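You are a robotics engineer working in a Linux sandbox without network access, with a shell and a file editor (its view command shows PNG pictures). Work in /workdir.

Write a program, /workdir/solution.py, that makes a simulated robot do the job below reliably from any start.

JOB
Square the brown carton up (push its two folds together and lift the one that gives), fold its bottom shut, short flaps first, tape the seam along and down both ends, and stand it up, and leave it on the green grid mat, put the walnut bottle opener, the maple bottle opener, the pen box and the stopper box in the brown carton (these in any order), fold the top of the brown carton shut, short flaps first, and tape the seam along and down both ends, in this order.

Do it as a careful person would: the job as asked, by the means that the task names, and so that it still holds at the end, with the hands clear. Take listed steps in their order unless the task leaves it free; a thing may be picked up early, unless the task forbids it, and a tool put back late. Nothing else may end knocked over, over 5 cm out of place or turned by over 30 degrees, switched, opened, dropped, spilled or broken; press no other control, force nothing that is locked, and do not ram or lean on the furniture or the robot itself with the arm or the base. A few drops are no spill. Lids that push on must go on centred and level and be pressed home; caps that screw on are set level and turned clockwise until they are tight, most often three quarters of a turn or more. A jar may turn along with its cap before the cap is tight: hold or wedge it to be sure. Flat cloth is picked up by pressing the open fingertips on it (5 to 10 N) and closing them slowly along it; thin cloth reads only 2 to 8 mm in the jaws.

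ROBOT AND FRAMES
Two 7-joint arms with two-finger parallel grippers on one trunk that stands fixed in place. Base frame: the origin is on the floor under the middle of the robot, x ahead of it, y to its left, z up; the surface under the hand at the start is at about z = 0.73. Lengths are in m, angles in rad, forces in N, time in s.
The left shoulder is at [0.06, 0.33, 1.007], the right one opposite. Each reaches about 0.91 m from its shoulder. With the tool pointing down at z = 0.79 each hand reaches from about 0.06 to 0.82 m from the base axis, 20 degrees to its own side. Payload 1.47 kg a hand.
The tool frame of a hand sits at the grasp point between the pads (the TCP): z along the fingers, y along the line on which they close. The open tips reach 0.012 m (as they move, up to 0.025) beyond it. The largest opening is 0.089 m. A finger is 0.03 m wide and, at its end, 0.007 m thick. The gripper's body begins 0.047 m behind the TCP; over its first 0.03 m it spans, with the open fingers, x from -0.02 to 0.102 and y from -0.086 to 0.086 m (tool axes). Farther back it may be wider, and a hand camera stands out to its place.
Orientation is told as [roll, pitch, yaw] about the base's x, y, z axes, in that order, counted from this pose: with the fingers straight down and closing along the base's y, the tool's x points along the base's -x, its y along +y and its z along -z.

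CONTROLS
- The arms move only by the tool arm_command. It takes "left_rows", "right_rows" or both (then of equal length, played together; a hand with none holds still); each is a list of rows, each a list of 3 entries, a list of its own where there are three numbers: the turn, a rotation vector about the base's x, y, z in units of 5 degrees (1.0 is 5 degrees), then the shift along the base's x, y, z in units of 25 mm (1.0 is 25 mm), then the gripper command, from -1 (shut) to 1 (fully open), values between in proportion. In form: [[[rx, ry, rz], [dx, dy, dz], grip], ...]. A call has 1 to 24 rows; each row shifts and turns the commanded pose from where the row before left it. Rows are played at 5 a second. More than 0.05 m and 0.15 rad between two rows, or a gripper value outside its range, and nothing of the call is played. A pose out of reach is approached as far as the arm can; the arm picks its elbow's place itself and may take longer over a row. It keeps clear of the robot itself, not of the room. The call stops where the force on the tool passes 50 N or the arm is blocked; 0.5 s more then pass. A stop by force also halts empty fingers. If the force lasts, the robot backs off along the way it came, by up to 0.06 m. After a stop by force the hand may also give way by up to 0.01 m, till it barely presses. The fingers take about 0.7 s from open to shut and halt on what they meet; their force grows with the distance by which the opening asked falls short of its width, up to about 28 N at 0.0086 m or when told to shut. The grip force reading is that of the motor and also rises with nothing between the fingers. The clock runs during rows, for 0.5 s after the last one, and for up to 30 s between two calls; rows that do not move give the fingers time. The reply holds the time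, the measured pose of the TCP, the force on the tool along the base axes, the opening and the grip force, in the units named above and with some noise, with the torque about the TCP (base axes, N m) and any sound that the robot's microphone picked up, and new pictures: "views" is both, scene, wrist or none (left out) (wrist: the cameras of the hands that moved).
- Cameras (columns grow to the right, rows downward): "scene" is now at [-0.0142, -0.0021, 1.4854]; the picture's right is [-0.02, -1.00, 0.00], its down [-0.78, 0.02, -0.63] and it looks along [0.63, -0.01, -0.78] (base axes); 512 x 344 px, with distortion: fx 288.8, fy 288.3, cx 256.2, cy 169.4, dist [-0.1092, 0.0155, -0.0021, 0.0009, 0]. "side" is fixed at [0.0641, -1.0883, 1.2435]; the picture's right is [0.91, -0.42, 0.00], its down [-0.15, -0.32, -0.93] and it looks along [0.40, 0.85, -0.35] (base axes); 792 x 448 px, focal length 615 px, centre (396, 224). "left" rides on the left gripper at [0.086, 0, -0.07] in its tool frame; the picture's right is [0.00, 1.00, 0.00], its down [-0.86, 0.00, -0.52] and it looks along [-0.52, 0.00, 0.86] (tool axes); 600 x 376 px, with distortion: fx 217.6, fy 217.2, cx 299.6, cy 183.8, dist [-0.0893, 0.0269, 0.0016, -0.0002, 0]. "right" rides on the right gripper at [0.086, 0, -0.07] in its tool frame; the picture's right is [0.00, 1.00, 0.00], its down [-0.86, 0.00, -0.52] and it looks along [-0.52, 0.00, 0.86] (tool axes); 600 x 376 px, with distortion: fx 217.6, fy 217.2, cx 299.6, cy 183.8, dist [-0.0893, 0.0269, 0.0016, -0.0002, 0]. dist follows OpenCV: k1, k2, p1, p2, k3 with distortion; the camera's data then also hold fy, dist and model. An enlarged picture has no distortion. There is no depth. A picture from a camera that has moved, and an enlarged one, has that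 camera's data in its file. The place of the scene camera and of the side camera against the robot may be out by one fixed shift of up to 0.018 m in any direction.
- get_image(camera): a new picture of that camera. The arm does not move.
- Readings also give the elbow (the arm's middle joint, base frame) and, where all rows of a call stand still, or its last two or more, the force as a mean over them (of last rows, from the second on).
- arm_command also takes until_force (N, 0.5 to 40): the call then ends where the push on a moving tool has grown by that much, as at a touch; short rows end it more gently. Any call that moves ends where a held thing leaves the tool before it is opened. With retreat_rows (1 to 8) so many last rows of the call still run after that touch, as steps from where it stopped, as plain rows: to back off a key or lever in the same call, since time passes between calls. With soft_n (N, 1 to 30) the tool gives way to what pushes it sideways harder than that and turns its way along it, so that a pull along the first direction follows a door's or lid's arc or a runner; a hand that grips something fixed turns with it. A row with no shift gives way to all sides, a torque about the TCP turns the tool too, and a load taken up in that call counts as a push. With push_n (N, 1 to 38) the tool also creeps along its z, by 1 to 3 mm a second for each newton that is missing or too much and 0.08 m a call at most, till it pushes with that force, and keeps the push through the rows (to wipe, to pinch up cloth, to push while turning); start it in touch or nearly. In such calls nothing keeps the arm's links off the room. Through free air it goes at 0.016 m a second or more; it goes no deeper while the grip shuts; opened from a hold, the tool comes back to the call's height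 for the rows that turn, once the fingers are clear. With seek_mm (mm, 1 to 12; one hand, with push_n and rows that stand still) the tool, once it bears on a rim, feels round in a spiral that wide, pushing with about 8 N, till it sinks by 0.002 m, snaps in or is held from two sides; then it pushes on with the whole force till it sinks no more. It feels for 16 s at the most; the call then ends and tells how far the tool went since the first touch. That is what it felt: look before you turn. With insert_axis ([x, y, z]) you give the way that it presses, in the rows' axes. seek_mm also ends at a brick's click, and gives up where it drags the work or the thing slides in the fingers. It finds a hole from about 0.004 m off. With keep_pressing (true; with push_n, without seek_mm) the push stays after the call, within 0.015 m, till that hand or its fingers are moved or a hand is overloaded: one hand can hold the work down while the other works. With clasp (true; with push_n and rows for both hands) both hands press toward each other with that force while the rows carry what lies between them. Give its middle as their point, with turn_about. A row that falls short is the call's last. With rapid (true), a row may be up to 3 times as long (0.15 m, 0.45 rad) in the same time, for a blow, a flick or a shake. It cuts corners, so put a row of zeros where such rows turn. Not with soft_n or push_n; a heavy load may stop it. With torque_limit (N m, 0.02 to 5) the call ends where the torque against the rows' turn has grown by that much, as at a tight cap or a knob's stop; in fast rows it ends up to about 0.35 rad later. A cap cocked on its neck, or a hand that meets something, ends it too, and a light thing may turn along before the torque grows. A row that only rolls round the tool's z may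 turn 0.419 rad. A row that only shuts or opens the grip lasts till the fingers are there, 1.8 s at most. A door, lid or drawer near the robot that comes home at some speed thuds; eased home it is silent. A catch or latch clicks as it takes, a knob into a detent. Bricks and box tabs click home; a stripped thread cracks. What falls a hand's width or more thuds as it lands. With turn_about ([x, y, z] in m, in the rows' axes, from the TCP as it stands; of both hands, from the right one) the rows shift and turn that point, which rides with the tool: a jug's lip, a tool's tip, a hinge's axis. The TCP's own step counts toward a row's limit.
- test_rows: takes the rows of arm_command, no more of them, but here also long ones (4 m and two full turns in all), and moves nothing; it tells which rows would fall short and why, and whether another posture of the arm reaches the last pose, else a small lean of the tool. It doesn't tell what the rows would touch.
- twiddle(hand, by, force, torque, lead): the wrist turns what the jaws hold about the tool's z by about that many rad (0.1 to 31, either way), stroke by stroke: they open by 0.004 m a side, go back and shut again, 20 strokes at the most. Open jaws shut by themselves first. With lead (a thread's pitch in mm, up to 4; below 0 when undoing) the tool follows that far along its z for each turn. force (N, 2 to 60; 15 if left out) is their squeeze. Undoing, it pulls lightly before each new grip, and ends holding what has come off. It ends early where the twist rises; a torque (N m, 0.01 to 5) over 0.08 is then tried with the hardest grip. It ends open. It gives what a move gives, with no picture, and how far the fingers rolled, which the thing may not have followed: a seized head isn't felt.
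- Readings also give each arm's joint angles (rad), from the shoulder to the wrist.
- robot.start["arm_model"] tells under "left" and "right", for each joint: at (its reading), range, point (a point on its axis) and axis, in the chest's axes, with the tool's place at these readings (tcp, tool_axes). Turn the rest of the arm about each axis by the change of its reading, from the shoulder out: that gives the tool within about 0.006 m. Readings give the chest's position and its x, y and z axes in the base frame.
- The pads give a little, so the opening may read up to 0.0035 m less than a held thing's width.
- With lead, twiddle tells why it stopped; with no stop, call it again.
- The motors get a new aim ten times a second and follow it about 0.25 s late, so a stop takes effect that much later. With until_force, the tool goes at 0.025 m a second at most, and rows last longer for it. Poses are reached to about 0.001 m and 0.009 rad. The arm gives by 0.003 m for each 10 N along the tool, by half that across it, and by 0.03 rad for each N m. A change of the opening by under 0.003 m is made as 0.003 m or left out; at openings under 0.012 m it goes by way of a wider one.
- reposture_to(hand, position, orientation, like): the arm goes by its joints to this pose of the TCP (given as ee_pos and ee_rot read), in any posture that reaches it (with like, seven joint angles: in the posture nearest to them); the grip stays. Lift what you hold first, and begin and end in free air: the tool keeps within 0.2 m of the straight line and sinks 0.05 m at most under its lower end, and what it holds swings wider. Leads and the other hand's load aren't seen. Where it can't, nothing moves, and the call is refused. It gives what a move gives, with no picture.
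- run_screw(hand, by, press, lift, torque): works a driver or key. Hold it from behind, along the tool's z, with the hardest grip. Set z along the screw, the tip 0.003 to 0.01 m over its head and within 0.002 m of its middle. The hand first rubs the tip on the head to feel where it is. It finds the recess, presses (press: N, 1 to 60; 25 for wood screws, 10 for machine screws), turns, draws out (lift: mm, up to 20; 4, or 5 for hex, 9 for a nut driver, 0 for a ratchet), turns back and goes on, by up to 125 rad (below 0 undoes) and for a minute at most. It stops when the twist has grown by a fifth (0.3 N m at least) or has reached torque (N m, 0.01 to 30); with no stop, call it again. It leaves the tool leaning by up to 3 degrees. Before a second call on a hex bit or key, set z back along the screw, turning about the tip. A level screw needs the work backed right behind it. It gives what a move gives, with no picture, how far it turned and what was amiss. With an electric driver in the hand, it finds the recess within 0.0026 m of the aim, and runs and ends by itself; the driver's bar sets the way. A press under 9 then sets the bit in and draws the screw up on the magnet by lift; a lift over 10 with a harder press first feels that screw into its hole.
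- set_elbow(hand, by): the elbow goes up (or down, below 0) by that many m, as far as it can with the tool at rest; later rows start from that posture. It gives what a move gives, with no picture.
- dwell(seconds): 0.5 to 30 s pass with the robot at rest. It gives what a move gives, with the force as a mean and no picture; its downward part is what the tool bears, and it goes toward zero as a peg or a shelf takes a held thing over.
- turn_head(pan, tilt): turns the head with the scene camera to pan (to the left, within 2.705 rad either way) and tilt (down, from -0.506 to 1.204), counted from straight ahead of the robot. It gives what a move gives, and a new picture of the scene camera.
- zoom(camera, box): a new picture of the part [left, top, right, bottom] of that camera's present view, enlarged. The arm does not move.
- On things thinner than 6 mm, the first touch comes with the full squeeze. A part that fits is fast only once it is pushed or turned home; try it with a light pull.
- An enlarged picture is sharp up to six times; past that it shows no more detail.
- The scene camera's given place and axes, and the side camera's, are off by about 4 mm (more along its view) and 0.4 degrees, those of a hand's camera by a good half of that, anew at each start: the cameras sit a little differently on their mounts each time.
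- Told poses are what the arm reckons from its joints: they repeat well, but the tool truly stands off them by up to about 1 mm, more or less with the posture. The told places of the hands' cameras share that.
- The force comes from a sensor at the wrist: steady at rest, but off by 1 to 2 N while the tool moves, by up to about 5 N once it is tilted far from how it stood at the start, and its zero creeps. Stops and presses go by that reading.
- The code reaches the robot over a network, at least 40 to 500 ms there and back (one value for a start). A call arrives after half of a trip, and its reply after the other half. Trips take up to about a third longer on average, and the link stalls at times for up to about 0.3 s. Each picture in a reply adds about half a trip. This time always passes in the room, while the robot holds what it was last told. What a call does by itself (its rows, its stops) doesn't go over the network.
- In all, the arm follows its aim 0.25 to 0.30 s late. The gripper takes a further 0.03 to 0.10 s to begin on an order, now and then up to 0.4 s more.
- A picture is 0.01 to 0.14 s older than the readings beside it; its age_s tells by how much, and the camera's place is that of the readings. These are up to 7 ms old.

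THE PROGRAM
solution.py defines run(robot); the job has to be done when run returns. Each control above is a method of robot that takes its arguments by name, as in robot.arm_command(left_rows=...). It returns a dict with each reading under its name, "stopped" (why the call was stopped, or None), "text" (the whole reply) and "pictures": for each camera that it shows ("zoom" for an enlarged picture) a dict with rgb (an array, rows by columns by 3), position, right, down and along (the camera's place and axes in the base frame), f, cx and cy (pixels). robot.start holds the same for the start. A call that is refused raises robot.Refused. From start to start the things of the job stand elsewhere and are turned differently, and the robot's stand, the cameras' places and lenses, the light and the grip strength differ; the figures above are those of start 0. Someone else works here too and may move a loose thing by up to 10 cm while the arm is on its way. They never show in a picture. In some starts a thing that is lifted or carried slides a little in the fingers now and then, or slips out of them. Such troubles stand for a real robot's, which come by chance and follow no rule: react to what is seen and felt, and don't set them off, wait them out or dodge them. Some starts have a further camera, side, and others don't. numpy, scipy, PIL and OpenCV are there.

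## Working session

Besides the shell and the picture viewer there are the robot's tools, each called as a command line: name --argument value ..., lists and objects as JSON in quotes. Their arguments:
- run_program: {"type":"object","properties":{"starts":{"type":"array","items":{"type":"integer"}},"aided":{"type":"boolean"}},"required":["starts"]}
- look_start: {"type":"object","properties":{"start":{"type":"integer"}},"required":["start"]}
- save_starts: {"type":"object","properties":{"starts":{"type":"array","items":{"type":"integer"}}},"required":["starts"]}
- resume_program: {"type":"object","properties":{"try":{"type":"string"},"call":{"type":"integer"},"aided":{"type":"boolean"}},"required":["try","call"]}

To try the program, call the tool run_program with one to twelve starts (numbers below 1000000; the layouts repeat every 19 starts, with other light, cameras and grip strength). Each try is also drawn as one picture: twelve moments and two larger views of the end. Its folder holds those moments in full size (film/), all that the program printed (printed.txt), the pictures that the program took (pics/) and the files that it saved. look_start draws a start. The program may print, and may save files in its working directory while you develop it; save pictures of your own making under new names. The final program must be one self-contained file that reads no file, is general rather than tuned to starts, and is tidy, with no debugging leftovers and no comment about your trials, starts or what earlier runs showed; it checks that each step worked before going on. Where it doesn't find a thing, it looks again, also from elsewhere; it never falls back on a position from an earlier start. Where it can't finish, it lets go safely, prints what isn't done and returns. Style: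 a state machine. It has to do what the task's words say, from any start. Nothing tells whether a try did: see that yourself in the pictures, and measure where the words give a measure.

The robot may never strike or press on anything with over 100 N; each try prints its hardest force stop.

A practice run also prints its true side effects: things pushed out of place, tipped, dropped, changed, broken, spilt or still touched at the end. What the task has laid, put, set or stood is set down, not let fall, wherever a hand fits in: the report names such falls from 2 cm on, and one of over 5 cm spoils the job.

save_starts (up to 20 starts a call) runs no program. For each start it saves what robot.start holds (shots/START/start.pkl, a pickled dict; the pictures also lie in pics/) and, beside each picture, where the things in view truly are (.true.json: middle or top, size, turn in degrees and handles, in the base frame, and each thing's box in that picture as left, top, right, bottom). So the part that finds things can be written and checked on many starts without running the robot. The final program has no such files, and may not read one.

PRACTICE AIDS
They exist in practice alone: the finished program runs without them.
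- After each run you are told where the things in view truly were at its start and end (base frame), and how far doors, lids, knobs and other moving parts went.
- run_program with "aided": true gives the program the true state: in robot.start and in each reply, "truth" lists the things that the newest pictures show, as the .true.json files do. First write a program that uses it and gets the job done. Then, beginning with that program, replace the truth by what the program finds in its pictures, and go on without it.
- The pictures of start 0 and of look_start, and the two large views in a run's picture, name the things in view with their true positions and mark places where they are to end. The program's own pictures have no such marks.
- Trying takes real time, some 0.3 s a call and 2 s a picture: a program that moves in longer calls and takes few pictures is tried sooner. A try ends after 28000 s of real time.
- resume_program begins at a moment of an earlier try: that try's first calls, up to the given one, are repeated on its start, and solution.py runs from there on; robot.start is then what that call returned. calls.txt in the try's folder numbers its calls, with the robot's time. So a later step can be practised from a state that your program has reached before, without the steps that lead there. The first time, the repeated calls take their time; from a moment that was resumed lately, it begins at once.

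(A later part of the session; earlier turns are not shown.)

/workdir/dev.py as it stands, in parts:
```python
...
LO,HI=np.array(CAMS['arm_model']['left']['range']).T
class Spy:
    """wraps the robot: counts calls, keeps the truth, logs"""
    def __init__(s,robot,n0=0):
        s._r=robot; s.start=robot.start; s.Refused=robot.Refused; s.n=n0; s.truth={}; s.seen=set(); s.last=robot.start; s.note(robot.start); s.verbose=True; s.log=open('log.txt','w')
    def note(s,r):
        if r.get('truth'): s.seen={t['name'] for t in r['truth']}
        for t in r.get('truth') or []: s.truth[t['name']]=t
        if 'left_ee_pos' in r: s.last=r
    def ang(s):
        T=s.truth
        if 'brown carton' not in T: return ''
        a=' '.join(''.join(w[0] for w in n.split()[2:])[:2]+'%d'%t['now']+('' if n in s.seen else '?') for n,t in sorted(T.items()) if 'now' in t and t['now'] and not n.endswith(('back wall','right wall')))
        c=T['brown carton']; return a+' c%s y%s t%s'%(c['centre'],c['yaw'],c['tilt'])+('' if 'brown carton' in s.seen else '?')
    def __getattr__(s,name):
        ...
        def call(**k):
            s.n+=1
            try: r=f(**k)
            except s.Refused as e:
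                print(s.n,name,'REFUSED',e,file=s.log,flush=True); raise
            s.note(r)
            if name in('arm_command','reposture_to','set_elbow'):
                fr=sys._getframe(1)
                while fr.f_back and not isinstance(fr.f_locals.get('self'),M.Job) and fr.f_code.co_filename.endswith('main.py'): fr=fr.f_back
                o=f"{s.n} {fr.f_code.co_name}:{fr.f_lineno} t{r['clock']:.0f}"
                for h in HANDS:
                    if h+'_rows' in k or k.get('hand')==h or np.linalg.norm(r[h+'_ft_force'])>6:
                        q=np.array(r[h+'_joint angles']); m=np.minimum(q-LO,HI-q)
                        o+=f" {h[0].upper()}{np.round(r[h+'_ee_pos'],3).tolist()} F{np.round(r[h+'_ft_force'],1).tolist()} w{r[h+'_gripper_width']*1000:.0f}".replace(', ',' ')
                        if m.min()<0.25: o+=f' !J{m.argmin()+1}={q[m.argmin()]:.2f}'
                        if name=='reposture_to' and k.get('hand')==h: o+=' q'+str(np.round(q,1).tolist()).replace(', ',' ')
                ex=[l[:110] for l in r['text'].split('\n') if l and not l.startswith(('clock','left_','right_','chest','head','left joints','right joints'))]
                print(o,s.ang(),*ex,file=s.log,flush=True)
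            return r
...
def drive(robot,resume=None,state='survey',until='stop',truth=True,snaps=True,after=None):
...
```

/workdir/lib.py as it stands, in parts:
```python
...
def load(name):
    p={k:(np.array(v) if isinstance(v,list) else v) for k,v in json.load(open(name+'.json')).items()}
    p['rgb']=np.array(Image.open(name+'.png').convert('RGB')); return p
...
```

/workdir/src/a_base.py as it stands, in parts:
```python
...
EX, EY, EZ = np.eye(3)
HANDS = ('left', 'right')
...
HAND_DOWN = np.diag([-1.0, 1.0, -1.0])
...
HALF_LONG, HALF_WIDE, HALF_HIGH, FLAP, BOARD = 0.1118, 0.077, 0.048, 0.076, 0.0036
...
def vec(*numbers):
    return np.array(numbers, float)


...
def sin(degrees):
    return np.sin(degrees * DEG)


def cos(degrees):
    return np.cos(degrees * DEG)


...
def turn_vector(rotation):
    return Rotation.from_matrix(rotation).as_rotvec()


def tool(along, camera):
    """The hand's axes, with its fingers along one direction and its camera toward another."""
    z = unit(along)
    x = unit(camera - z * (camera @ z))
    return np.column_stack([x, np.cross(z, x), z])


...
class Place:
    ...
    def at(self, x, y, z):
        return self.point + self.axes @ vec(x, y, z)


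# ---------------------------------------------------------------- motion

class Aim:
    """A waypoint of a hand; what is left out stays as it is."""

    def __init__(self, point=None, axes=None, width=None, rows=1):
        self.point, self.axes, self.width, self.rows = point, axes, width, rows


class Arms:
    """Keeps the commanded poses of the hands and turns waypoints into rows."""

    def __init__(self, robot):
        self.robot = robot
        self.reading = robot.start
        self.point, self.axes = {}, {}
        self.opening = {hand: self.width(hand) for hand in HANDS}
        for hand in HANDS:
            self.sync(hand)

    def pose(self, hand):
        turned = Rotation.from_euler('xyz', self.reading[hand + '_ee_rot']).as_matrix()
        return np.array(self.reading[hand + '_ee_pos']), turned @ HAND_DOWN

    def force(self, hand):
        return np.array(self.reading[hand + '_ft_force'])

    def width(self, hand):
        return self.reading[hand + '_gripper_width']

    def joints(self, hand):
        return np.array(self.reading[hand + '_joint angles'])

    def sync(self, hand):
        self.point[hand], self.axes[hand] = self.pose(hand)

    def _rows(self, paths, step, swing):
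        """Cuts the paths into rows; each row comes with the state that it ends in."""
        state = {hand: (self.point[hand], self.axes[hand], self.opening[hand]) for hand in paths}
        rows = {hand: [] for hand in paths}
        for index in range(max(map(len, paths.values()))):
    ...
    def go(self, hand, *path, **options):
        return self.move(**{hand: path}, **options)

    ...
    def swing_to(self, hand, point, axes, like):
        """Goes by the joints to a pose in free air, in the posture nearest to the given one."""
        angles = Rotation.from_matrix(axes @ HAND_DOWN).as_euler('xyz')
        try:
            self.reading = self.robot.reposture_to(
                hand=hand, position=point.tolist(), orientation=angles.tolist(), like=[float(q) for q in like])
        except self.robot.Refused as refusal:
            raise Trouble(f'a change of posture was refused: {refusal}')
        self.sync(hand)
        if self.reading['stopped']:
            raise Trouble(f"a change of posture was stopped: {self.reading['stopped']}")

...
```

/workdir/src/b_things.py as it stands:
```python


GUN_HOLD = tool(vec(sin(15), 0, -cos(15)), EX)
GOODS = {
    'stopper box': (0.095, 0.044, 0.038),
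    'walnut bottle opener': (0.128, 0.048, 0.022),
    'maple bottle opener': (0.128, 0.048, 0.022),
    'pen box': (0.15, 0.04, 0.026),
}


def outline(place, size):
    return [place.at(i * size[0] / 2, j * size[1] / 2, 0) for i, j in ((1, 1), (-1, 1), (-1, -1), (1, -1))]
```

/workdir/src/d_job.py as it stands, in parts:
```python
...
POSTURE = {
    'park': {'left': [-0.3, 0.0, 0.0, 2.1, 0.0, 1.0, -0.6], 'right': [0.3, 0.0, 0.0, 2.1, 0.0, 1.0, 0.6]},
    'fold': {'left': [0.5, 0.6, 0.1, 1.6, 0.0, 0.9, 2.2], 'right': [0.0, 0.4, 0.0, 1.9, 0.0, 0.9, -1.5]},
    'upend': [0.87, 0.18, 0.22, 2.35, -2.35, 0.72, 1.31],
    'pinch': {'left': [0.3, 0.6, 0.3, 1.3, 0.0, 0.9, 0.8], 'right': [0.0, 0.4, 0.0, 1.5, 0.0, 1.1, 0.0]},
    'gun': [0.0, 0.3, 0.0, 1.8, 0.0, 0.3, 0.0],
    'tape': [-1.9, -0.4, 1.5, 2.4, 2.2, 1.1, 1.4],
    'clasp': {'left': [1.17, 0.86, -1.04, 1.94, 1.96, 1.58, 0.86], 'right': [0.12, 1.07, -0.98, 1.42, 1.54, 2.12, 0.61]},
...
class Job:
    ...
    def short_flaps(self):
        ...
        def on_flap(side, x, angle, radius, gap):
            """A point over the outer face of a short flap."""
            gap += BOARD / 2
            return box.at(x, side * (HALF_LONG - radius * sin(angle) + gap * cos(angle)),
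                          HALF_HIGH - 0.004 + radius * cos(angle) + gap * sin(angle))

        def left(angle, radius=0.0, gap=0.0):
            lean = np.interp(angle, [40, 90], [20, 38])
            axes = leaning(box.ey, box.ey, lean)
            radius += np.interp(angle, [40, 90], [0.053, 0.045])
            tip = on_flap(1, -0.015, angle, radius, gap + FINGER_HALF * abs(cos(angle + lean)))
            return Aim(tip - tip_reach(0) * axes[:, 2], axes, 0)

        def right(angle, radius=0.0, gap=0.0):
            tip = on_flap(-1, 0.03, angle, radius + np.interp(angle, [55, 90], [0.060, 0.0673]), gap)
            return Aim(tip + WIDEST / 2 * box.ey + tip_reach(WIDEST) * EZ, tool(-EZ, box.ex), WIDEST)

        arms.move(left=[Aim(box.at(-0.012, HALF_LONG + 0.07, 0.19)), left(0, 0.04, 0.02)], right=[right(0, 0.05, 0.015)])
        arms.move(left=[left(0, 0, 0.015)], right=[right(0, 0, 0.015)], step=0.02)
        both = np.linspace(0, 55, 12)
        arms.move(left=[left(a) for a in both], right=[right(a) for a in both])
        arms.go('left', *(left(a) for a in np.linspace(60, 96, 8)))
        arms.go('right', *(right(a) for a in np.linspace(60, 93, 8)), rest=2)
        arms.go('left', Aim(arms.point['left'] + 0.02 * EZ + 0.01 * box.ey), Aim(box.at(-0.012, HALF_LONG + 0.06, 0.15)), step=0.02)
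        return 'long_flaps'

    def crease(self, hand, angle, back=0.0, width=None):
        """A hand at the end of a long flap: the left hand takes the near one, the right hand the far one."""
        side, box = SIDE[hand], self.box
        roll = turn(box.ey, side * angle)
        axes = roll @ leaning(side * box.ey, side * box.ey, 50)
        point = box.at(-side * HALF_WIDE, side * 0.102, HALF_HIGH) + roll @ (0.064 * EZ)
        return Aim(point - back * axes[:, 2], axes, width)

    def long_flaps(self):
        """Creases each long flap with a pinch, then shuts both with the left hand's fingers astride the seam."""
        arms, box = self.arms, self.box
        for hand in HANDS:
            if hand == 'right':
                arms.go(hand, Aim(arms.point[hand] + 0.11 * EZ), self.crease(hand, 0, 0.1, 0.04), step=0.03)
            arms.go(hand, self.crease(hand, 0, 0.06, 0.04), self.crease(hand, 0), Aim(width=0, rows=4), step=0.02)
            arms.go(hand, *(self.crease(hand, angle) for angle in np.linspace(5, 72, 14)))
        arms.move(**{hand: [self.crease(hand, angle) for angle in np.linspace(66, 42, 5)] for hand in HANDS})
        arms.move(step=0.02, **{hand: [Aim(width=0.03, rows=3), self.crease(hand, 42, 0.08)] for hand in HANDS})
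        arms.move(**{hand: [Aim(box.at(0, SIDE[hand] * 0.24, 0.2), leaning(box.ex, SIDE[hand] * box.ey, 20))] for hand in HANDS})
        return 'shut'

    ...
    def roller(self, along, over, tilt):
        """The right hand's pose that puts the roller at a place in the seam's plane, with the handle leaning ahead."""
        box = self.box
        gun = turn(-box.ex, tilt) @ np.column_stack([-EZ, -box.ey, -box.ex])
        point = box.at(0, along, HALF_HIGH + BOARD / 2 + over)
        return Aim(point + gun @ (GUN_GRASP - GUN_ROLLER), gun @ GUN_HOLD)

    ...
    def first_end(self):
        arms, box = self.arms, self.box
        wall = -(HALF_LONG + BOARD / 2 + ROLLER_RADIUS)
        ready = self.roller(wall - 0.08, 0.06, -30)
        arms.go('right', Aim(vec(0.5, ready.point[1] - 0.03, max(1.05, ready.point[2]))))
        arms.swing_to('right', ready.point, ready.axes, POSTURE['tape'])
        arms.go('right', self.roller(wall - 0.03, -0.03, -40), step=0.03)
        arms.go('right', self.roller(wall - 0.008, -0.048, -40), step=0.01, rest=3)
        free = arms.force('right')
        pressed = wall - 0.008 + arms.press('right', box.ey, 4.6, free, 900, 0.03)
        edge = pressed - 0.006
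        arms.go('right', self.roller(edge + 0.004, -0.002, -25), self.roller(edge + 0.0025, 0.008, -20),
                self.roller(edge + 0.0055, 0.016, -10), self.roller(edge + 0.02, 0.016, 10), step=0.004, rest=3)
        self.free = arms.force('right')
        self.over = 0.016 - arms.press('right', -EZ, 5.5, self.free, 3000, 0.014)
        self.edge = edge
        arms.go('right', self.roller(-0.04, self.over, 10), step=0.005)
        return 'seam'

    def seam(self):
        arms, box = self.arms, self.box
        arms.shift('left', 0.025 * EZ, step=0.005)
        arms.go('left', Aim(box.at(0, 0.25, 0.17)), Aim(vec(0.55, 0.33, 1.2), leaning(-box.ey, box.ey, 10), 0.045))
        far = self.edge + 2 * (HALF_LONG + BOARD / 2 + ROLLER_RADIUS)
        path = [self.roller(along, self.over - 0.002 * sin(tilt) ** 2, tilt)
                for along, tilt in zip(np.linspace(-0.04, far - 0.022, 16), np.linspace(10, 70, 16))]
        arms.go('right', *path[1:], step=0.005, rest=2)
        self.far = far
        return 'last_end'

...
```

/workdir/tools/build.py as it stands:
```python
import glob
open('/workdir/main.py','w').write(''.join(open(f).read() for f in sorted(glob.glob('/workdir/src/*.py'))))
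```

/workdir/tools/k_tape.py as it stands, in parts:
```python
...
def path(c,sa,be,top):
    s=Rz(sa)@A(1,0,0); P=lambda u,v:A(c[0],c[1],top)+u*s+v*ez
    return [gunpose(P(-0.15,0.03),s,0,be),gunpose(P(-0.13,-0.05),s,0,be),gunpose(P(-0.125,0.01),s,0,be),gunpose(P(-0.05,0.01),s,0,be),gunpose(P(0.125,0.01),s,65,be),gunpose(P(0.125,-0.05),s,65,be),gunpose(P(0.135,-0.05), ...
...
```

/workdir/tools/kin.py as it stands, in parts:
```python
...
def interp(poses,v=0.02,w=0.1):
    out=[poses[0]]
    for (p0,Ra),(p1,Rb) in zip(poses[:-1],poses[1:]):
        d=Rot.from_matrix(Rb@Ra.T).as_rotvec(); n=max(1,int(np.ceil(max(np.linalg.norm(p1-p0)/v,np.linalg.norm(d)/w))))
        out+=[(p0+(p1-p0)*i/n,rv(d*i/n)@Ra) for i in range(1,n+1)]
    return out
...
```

```bash
cd /workdir; python3 -c "
import pickle;s=pickle.load(open('/workdir/shots/0/start.pkl','rb'));print([k for k in s]);print(s['text'][-400:])
for i in range(19):
    s=pickle.load(open(f'/workdir/shots/{i}/start.pkl','rb'));print(i,[s[k] for k in s if 'chest' in k or 'head' in k],s['left_ee_pos'],s['right_ee_pos'],list(s['pictures']))" | cut -c1-260
python3 - <<'E'
s=open('src/a_base.py').read()
s=s.replace('''# ---------------------------------------------------------------- motion
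''','''# ---------------------------------------------------------------- motion

class Chain:
    """The kinematics of one arm, used to pick postures that keep clear of the joints' limits."""

    def __init__(self, model, chest, chest_axes):
        self.zero = np.array(model['at'])
        self.low, self.high = np.array(model['range']).T
        self.points = chest + np.array(model['point']) @ chest_axes
        self.axes = np.array(model['axis']) @ chest_axes
        self.tcp = chest + np.array(model['tcp']) @ chest_axes
        self.tool = (np.array(model['tool_axes']) @ chest_axes).T

    def forward(self, joints):
        turns = Rotation.from_rotvec(self.axes * (joints - self.zero)[:, None]).as_matrix()
        rotation, shift, points, axes = np.eye(3), np.zeros(3), [], []
        for point, axis, turned in zip(self.points, self.axes, turns):
            points.append(rotation @ point + shift)
            axes.append(rotation @ axis)
            shift, rotation = shift + rotation @ (point - turned @ point), rotation @ turned
        tcp = rotation @ self.tcp + shift
        return tcp, rotation @ self.tool, np.vstack([np.cross(axes, tcp - points).T, 0.3 * np.array(axes).T])

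    def room(self, joints):
        return np.minimum(joints - self.low, self.high - joints).min()

    def solve(self, point, axes, seed):
        """The joint angles near the seed that reach a pose, eased off their limits; None if there are none."""
        joints = np.clip(seed, self.low, self.high)
        for count in range(60):
            tcp, rotation, jacobian = self.forward(joints)
            error = np.r_[point - tcp, 0.3 * turn_vector(axes @ rotation.T)]
            if count >= 15 and np.linalg.norm(error) < 3e-4:
                return joints
            inverse = jacobian.T @ np.linalg.inv(jacobian @ jacobian.T + 1e-4 * np.eye(6))
            ease = (np.exp(5 * (self.low - joints)) - np.exp(5 * (joints - self.high))) * (count < 15)
            step = inverse @ (error - jacobian @ ease) + ease
            joints = np.clip(joints + step * min(1, 0.3 / (np.abs(step).max() + 1e-9)), self.low, self.high)
        return None

''')
s=s.replace('''        self.point, self.axes = {}, {}
''','''        chest = np.array(robot.start['chest position']), np.array(robot.start['chest axes'])
        self.chain = {hand: Chain(robot.start['arm_model'][hand], *chest) for hand in HANDS}
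        self.point, self.axes = {}, {}
''')
s=s.replace('''        angles = Rotation.from_matrix(axes @ HAND_DOWN).as_euler('xyz')
''','''        angles = Rotation.from_matrix(axes @ HAND_DOWN).as_euler('xyz')
        solved = self.chain[hand].solve(point, axes, np.array(like))
        like = like if solved is None else solved
''')
open('src/a_base.py','w').write(s)
s=open('src/b_things.py').read()
s=s.replace("GUN_HOLD = tool(vec(sin(15), 0, -cos(15)), EX)","GUN_HOLD = tool(-EZ, -EX)")
open('src/b_things.py','w').write(s)
s=open('src/d_job.py').read()
s=s.replace("'gun': [0.0, 0.3, 0.0, 1.8, 0.0, 0.3, 0.0]","'gun': [-0.3, 0.3, 0.0, 1.8, 0.0, 0.9, 2.5]").replace("'tape': [-1.9, -0.4, 1.5, 2.4, 2.2, 1.1, 1.4]","'tape': [-1.3, 0.5, 1.0, 2.2, -0.8, -0.9, 0.5]")
s=s.replace("""            radius += np.interp(angle, [40, 90], [0.053, 0.045])
            tip = on_flap(1, -0.015, angle, radius, gap""","""            tip = on_flap(1, 0.018, angle, radius + 0.038, gap""")
s=s.replace("tip = on_flap(-1, 0.03, angle, radius + np.interp(angle, [55, 90], [0.060, 0.0673]), gap)","tip = on_flap(-1, 0.018, angle, radius + 0.0665, gap)")
s=s.replace("Aim(box.at(-0.012, HALF_LONG + 0.07, 0.19)), left(0, 0.04, 0.02)]","Aim(box.at(0.018, HALF_LONG + 0.07, 0.19)), left(0, 0.06, 0.02)]")
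s=s.replace("Aim(box.at(-0.012, HALF_LONG + 0.06, 0.15))","Aim(box.at(0.0, HALF_LONG + 0.06, 0.15))")
s=s.replace("side * box.ey, side * box.ey, 50)","side * box.ey, side * box.ey, 57)").replace("side * 0.102, HALF_HIGH","side * 0.106, HALF_HIGH")
s=s.replace("for angle in np.linspace(5, 72, 14)))","for angle in np.linspace(5, 68, 14)))").replace("np.linspace(66, 42, 5)","np.linspace(63, 42, 5)")
a=s.index("        ready = self.roller(wall - 0.08"); b=s.index("        arms.go('right', self.roller(wall - 0.008")
s=s[:a]+"""        ready = self.roller(wall - 0.17, 1.13 - 0.128 - box.point[2] - HALF_HIGH, -40)
        arms.go('right', Aim(vec(0.55, ready.point[1], 1.08)))
        arms.swing_to('right', ready.point, ready.axes, POSTURE['tape'])
        arms.go('right', self.roller(wall - 0.03, -0.03, -40), step=0.03)
"""+s[b:]
s=s.replace("self.roller(edge + 0.02, 0.016, 10), step=0.004, rest=3)","self.roller(edge + 0.03, 0.016, 10), step=0.005, swing=0.1, rest=3)")
s=s.replace("np.linspace(10, 70, 16))]\n        arms.go('right', *path[1:], step=0.005, rest=2)","np.linspace(10, 65, 16))]\n        arms.go('right', *path[1:], step=0.009, rest=2)")
open('src/d_job.py','w').write(s)
s=open('dev.py').read()
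s=s.replace("if name=='reposture_to' and k.get('hand')==h:","if (name=='reposture_to' and k.get('hand')==h) or (s.showq and h+'_rows' in k):").replace("s.verbose=True;","s.showq=SHOWQ;").replace("class Spy:","SHOWQ=False\nclass Spy:")
s=s.replace("and not n.endswith(('back wall','right wall')))","and not n.endswith(('back wall','right wall')) and abs(t['now'])>2.5)")
s=s.replace("if h+'_rows' in k or k.get('hand')==h or np.linalg.norm(r[h+'_ft_force'])>6:\n","if not(h+'_rows' in k or k.get('hand')==h):\n                        if np.linalg.norm(r[h+'_ft_force'])>3: o+=f\" {h[0]}{np.linalg.norm(r[h+'_ft_force']):.0f}N\"\n                    else:\n")
s=s.replace("return a+' c%s y%s t%s'%(c['centre'],c['yaw'],c['tilt'])+('' if 'brown carton' in s.seen else '?')","a+=' c%s y%s t%s'%(c['centre'],c['yaw'],c['tilt']); k=a.replace('?',''); same=k==getattr(s,'prev',None); s.prev=k; return '' if same else a")
s=s.replace("s.showq=SHOWQ;","s.showq=SHOWQ; s.prev=None;")
open('dev.py','w').write(s)
E
python3 tools/build.py; cat > solution.py <<'E'
import sys; sys.path.insert(0,'/workdir')
import dev
from dev import *
dev.SHOWQ=True
def run(robot): drive(robot,'/workdir/runs/031_start0/m046_short_flaps.pkl')
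E
```

```text
['stopped', 'text', 'clock', 'left_ee_pos', 'left_ee_rot', 'left_ft_force', 'left_ft_torque', 'left_gripper_width', 'left_gripper_force', 'left_joint angles', 'left_elbow', 'right_ee_pos', 'right_ee_rot', 'right_ft_force', 'right_ft_torque', 'right_gripper_wid
51]
right_ee_rot: [0.0, 0.0, 0.0]
right_ft_force: [0.0, 0.0, 0.0]
right_ft_torque: [0.0, 0.0, 0.0]
right_gripper_width: 0.0889
right_gripper_force: 0.1
right_joint angles: [1.422, -0.346, -1.065, 2.084, -0.319, 1.246, -2.653]
right_elbow: [0.094, -0.4109, 1.2909]
chest position: [0.0001, -0.0001, 1.007]
chest axes: [[1.0, 0.0, 0.0], [0.0, 1.0, 0.0], [0.0, 0.0, 1.0]]
head pan, tilt: [-0.023, 0.895]
0 [[0.0001, -0.0001, 1.007], [[1.0, 0.0, 0.0], [0.0, 1.0, 0.0], [0.0, 0.0, 1.0]], [-0.023, 0.895]] [0.4364, 0.1542, 1.0307] [0.4805, -0.2341, 1.0051] ['scene', 'right', 'left', 'side']
1 [[-0.0, -0.0002, 1.0069], [[1.0, 0.0, 0.0], [0.0, 1.0, 0.0], [0.0, 0.0, 1.0]], [-0.229, 0.979]] [0.5382, 0.1852, 0.9828] [0.5677, -0.3465, 1.0145] ['scene', 'right', 'left', 'side']
2 [[-0.0001, 0.0001, 1.007], [[1.0, 0.0, 0.0], [0.0, 1.0, 0.0], [0.0, 0.0, 1.0]], [-0.133, 0.866]] [0.4425, 0.137, 1.0288] [0.4166, -0.2025, 1.0558] ['scene', 'right', 'left', 'side']
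3 [[-0.0, -0.0001, 1.0071], [[1.0, 0.0, 0.0], [0.0, 1.0, 0.0], [0.0, 0.0, 1.0]], [-0.127, 0.942]] [0.3893, 0.2499, 1.0638] [0.4495, -0.1115, 1.0038] ['scene', 'right', 'left', 'side']
4 [[-0.0, -0.0001, 1.007], [[1.0, 0.0, 0.0], [0.0, 1.0, 0.0], [0.0, 0.0, 1.0]], [0.124, 0.784]] [0.4158, 0.3199, 1.0713] [0.4459, -0.1229, 1.0237] ['scene', 'right', 'left', 'side']
5 [[0.0, 0.0001, 1.007], [[1.0, 0.0, 0.0], [0.0, 1.0, 0.0], [0.0, 0.0, 1.0]], [-0.124, 0.923]] [0.5677, 0.2308, 0.9919] [0.4602, -0.2069, 0.9757] ['scene', 'right', 'left', 'side']
6 [[-0.0, -0.0001, 1.007], [[1.0, 0.0, 0.0], [0.0, 1.0, 0.0], [0.0, 0.0, 1.0]], [-0.164, 0.895]] [0.4411, 0.1399, 1.0398] [0.4942, -0.2767, 1.0229] ['scene', 'right', 'left', 'side']
7 [[-0.0001, 0.0002, 1.007], [[1.0, 0.0, 0.0], [0.0, 1.0, 0.0], [0.0, 0.0, 1.0]], [-0.061, 0.895]] [0.4244, 0.1843, 1.0048] [0.418, -0.1987, 1.0365] ['scene', 'right', 'left', 'side']
8 [[0.0001, 0.0002, 1.007], [[1.0, 0.0, 0.0], [0.0, 1.0, 0.0], [0.0, 0.0, 1.0]], [-0.115, 0.937]] [0.341, 0.6152, 1.0146] [0.4356, -0.1569, 0.9916] ['scene', 'right', 'left', 'side']
9 [[0.0001, 0.0, 1.0072], [[1.0, 0.0, 0.0], [0.0, 1.0, 0.0], [0.0, 0.0, 1.0]], [-0.188, 0.929]] [0.4588, 0.0573, 1.0103] [0.4708, -0.353, 1.046] ['scene', 'right', 'left', 'side']
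10 [[-0.0001, -0.0001, 1.0069], [[1.0, 0.0, 0.0], [0.0, 1.0, 0.0], [0.0, 0.0, 1.0]], [0.054, 0.953]] [0.4918, 0.4113, 0.9623] [0.4522, -0.098, 1.0374] ['scene', 'right', 'left', 'side']
11 [[-0.0, 0.0, 1.0071], [[1.0, 0.0, 0.0], [0.0, 1.0, 0.0], [0.0, 0.0, 1.0]], [0.096, 0.911]] [0.4251, 0.323, 1.0304] [0.3874, -0.0576, 1.0498] ['scene', 'right', 'left', 'side']
12 [[-0.0, -0.0, 1.0072], [[1.0, 0.0, 0.0], [0.0, 1.0, 0.0], [0.0, 0.0, 1.0]], [-0.159, 0.901]] [0.4582, 0.0696, 1.0381] [0.4294, -0.3176, 1.0506] ['scene', 'right', 'left', 'side']
13 [[0.0, -0.0, 1.007], [[1.0, 0.0, 0.0], [0.0, 1.0, 0.0], [0.0, 0.0, 1.0]], [0.072, 0.874]] [0.4554, 0.2796, 0.9652] [0.4419, -0.1382, 0.9951] ['scene', 'right', 'left', 'side']
14 [[-0.0001, -0.0, 1.007], [[1.0, 0.0, 0.0], [0.0, 1.0, 0.0], [0.0, 0.0, 1.0]], [-0.169, 0.929]] [0.436, 0.1557, 1.0389] [0.4844, -0.2648, 0.9977] ['scene', 'right', 'left', 'side']
15 [[-0.0, -0.0002, 1.007], [[1.0, 0.0, 0.0], [0.0, 1.0, 0.0], [0.0, 0.0, 1.0]], [-0.122, 0.89]] [0.4202, 0.194, 1.0516] [0.3975, -0.2371, 1.0719] ['scene', 'right', 'left', 'side']
16 [[0.0, -0.0, 1.007], [[1.0, 0.0, 0.0], [0.0, 1.0, 0.0], [0.0, 0.0, 1.0]], [0.052, 0.892]] [0.4459, 0.1241, 0.9934] [0.4444, -0.2851, 1.0259] ['scene', 'right', 'left', 'side']
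17 [[-0.0, 0.0, 1.007], [[1.0, 0.0, 0.0], [0.0, 1.0, 0.0], [0.0, 0.0, 1.0]], [-0.093, 0.939]] [0.4437, 0.1322, 0.9793] [0.4263, -0.1805, 1.0652] ['scene', 'right', 'left', 'side']
18 [[0.0001, -0.0002, 1.0068], [[1.0, 0.0, 0.0], [0.0, 1.0, 0.0], [0.0, 0.0, 1.0]], [-0.117, 0.885]] [0.4405, 0.1427, 1.0049] [0.4319, -0.2626, 1.008] ['scene', 'right', 'left', 'side']
```

resume_program --try "031_start0" --call 46 --aided true

```text
start 0: the program ran to its end; ended at 157 s after 14 calls; force stops 0; side effects: carton back bottom is still touched; carton right bottom is still touched; picture: runs/033_start0/film.png
truly, at the start (base frame, m): brown carton middle [0.532, -0.108, 0.732], turned -69.0 degrees; green grid mat top [0.588, -0.16, 0.73], turned -90.0 degrees; walnut bottle opener middle [0.511, 0.105, 0.741], turned 102.0 degrees; brown carton inside top [0.493, -0.123, 0.808], turned -69.0 degrees; maple bottle opener middle [0.489, 0.262, 0.741], turned -11.0 degrees; pen box middle [0.639, 0.276, 0.743], turned 44.0 degrees; stopper box middle [0.688, 0.111, 0.749], turned 45.0 degrees; brown carton back bottom flap middle [0.506, -0.279, 0.741], turned to 0.0 degrees (shut 90.0, open 0.0); brown carton right bottom flap middle [0.522, -0.31, 0.734], turned to -0.0 degrees (shut 90.0, open 0.0); brown carton back wall middle [0.586, -0.247, 0.741], turned to 178.0 degrees (shut 90.0, open 0.0); brown carton front bottom flap middle [0.452, -0.139, 0.732], turned to 0.0 degrees (shut 90.0, open 0.0); brown carton left bottom flap middle [0.443, -0.105, 0.738], turned to 0.0 degrees (shut 90.0, open 0.0); brown carton right wall middle [0.599, -0.28, 0.734], turned to 2.0 degrees (shut 90.0, open 0.0); brown carton left wall middle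 [0.52, -0.075, 0.738], turned to 2.0 degrees (shut 90.0, open 0.0); brown carton back top flap middle [0.667, -0.216, 0.741], turned to 0.0 degrees (shut 90.0, open 0.0); brown carton right top flap middle [0.676, -0.25, 0.734], turned to -0.0 degrees (shut 90.0, open 0.0)
truly, at the end (base frame, m): brown carton middle [0.417, -0.276, 0.868], turned -48.0 degrees; green grid mat top [0.588, -0.16, 0.73], turned -90.0 degrees; walnut bottle opener middle [0.511, 0.105, 0.741], turned 102.0 degrees; brown carton inside top [0.477, -0.232, 0.914], turned -48.0 degrees; maple bottle opener middle [0.489, 0.262, 0.741], turned -11.0 degrees; pen box middle [0.639, 0.276, 0.743], turned 44.0 degrees; stopper box middle [0.688, 0.111, 0.749], turned 45.0 degrees; brown carton back bottom flap middle [0.578, -0.221, 0.95], turned to -25.9 degrees (shut 90.0, open 0.0); brown carton right bottom flap middle [0.557, -0.315, 0.924], turned to 48.4 degrees (shut 90.0, open 0.0); brown carton back wall middle [0.56, -0.22, 0.867], turned to 111.1 degrees (shut 90.0, open 0.0); brown carton left wall middle [0.415, -0.166, 0.884], turned to 68.9 degrees (shut 90.0, open 0.0); brown carton left bottom flap middle [0.42, -0.178, 0.966], turned to -0.3 degrees (shut 90.0, open 0.0); brown carton right wall middle [0.563, -0.331, 0.851], turned to 68.9 degrees (shut 90.0, open 0.0); brown carton left top flap middle [0.41, -0.153, 0.803], turned to -1.3 degrees (shut 90.0, open 0.0); brown carton back top flap middle [0.559, -0.205, 0.783], turned to -7.5 degrees (shut 90.0, open 0.0); brown carton front bottom flap middle [0.422, -0.289, 0.954], turned to -1.3 degrees (shut 90.0, open 0.0)
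truly, parts that move: brown carton back bottom flap turns from 90 (shut) to 0 (open) degrees: 0 at the start, -25.9 to 3.2 on the way, -25.9 at the end; brown carton right bottom flap turns from 90 (shut) to 0 (open) degrees: -0 at the start, -0 to 48.4 on the way, 48.4 at the end; brown carton back wall turns from 90 (shut) to 0 (open) degrees: 178 at the start, 74.2 to 178 on the way, 111.1 at the end; brown carton front bottom flap turns from 90 (shut) to 0 (open) degrees: 0 at the start, -2.3 to 0 on the way, -1.3 at the end; brown carton left bottom flap turns from 90 (shut) to 0 (open) degrees: 0 at the start, -10.6 to 0.6 on the way, -0.3 at the end; brown carton right wall turns from 90 (shut) to 0 (open) degrees: 2 at the start, 2 to 105.8 on the way, 68.9 at the end; brown carton left wall turns from 90 (shut) to 0 (open) degrees: 2 at the start, 2 to 105.8 on the way, 68.9 at the end; brown carton back top flap turns from 90 (shut) to 0 (open) degrees: 0 at the start, -7.5 to 5.1 on the way, -7.5 at the end
46:short_flaps 54:long_flaps TROUBLE a move was stopped: stopped in row 9 (right hand): the held thing left the tool; the commanded pose is now the measured one
real 30
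```

```bash
cd /workdir; tools/lg
```

```text
== short_flaps
48 short_flaps:432 t124 L[0.527 0.006 1.019] F[-0.1 0.4 0.7] w0 q[0.3 0.1 0.2 1.8 0.3 0.9 2.2] R[0.589 -0.225 1.027] F[0.1 0.4 0.0] w89 q[0.3 0.2 -0.2 1.6 0.0 1.3 -0.1] bb-2 lw89 c[0.475, -0.169, 0.854] y-75.0 t90
49 short_flaps:433 t126 L[0.527 0.001 0.959] F[-0.2 0.3 0.0] w0 q[0.3 0.2 0.2 1.9 0.3 0.8 2.2] R[0.589 -0.225 0.977] F[0.1 0.7 0.1] w89 q[0.3 0.2 -0.1 1.7 0.0 1.2 -0.1] 
50 short_flaps:435 t129 L[0.543 -0.054 0.945] F[-0.4 0.0 -0.2] w0 q[0.3 0.3 0.3 1.9 0.3 0.7 2.2] R[0.571 -0.157 0.95] F[0.0 0.4 0.0] w89 q[0.4 0.2 -0.1 1.8 0.0 1.1 0.0] bb-2 lw82 rb16 c[0.485, -0.199, 0.854] y-76.0 t90
51 short_flaps:436 t131 L[0.545 -0.06 0.925] F[0.1 0.3 -0.1] w0 q[0.1 0.3 0.5 2.0 0.7 0.4 1.9] bb-2 lw81 rb16 c[0.486, -0.206, 0.854] y-75.0 t90
52 short_flaps:437 t134 l3N R[0.571 -0.145 0.914] F[1.3 -2.8 8.3] w89 q[0.4 0.3 -0.1 1.8 0.0 1.0 0.1] bb-3 lb-10 lw80 rb16 c[0.522, -0.228, 0.869] y-60.0 t91
53 short_flaps:438 t137 L[0.505 0.017 1.002] F[-0.3 0.0 0.0] w0 q[0.0 -0.0 0.5 2.2 0.8 0.7 1.8] r7N bb-3 lb-10 lw80 rb16 c[0.517, -0.224, 0.87] y-62.0 t91
== long_flaps
55 long_flaps:455 t141 L[0.447 -0.067 0.965] F[-2.3 0.7 1.2] w0 q[0.2 0.0 0.5 2.3 1.7 0.5 1.1] r6N bb-3 lb-9 lw81 rb16 c[0.513, -0.223, 0.869] y-64.0 t91
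56 long_flaps:456 t145 L[0.503 -0.052 0.926] F[-4.3 0.0 1.5] w0 q[-0.0 0.6 0.4 1.9 1.3 1.3 2.0] r4N bb3 bt5 lw105 rb16 c[0.491, -0.198, 0.869] y-100.0 t88
57 long_flaps:454 t150 R[0.673 -0.313 1.021] F[-0.1 1.2 -0.2] w40 q[-0.3 1.0 -0.0 0.6 0.9 2.0 1.2] bt5? lw92 rb16 c[0.496, -0.185, 0.854] y-97.0 t90
58 long_flaps:455 t154 R[0.654 -0.232 0.977] F[1.7 0.3 15.8] w34 q[-0.1 0.7 -0.1 1.2 0.9 1.7 1.0] bb-3 bt5? lw103 rb16 c[0.495, -0.185, 0.86] y-97.0 t92
59 long_flaps:456 t156 R[0.619 -0.236 0.972] F[-0.7 2.3 9.6] w33 q[-0.2 0.4 -0.0 1.8 1.1 1.4 0.3] bb-25 bt-7 lw68 rb48 c[0.417, -0.276, 0.868] y-48.0 t87 stopped in row 9 (right hand): the held thing left the tool; the c
TROUBLE a move was stopped: stopped in row 9 (right hand): the held thing left the tool; the commanded pose is now the measured one
```

```bash
cd /workdir && ls && wc -l src/*.py dev.py && cat solution.py
```

```text
__pycache__
dev.py
exp_flip.py
exp_overfold.py
exp_short.py
exp_square.py
lib.py
main.py
pics
runs
shots
solution.py
src
start0
tapelib.py
tmp
tools
  254 src/a_base.py
   13 src/b_things.py
    4 src/c_eyes.py
  265 src/d_job.py
  103 dev.py
  639 total
import sys; sys.path.insert(0,'/workdir')
import dev
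from dev import *
dev.SHOWQ=True
def run(robot): drive(robot,'/workdir/runs/031_start0/m046_short_flaps.pkl')
```

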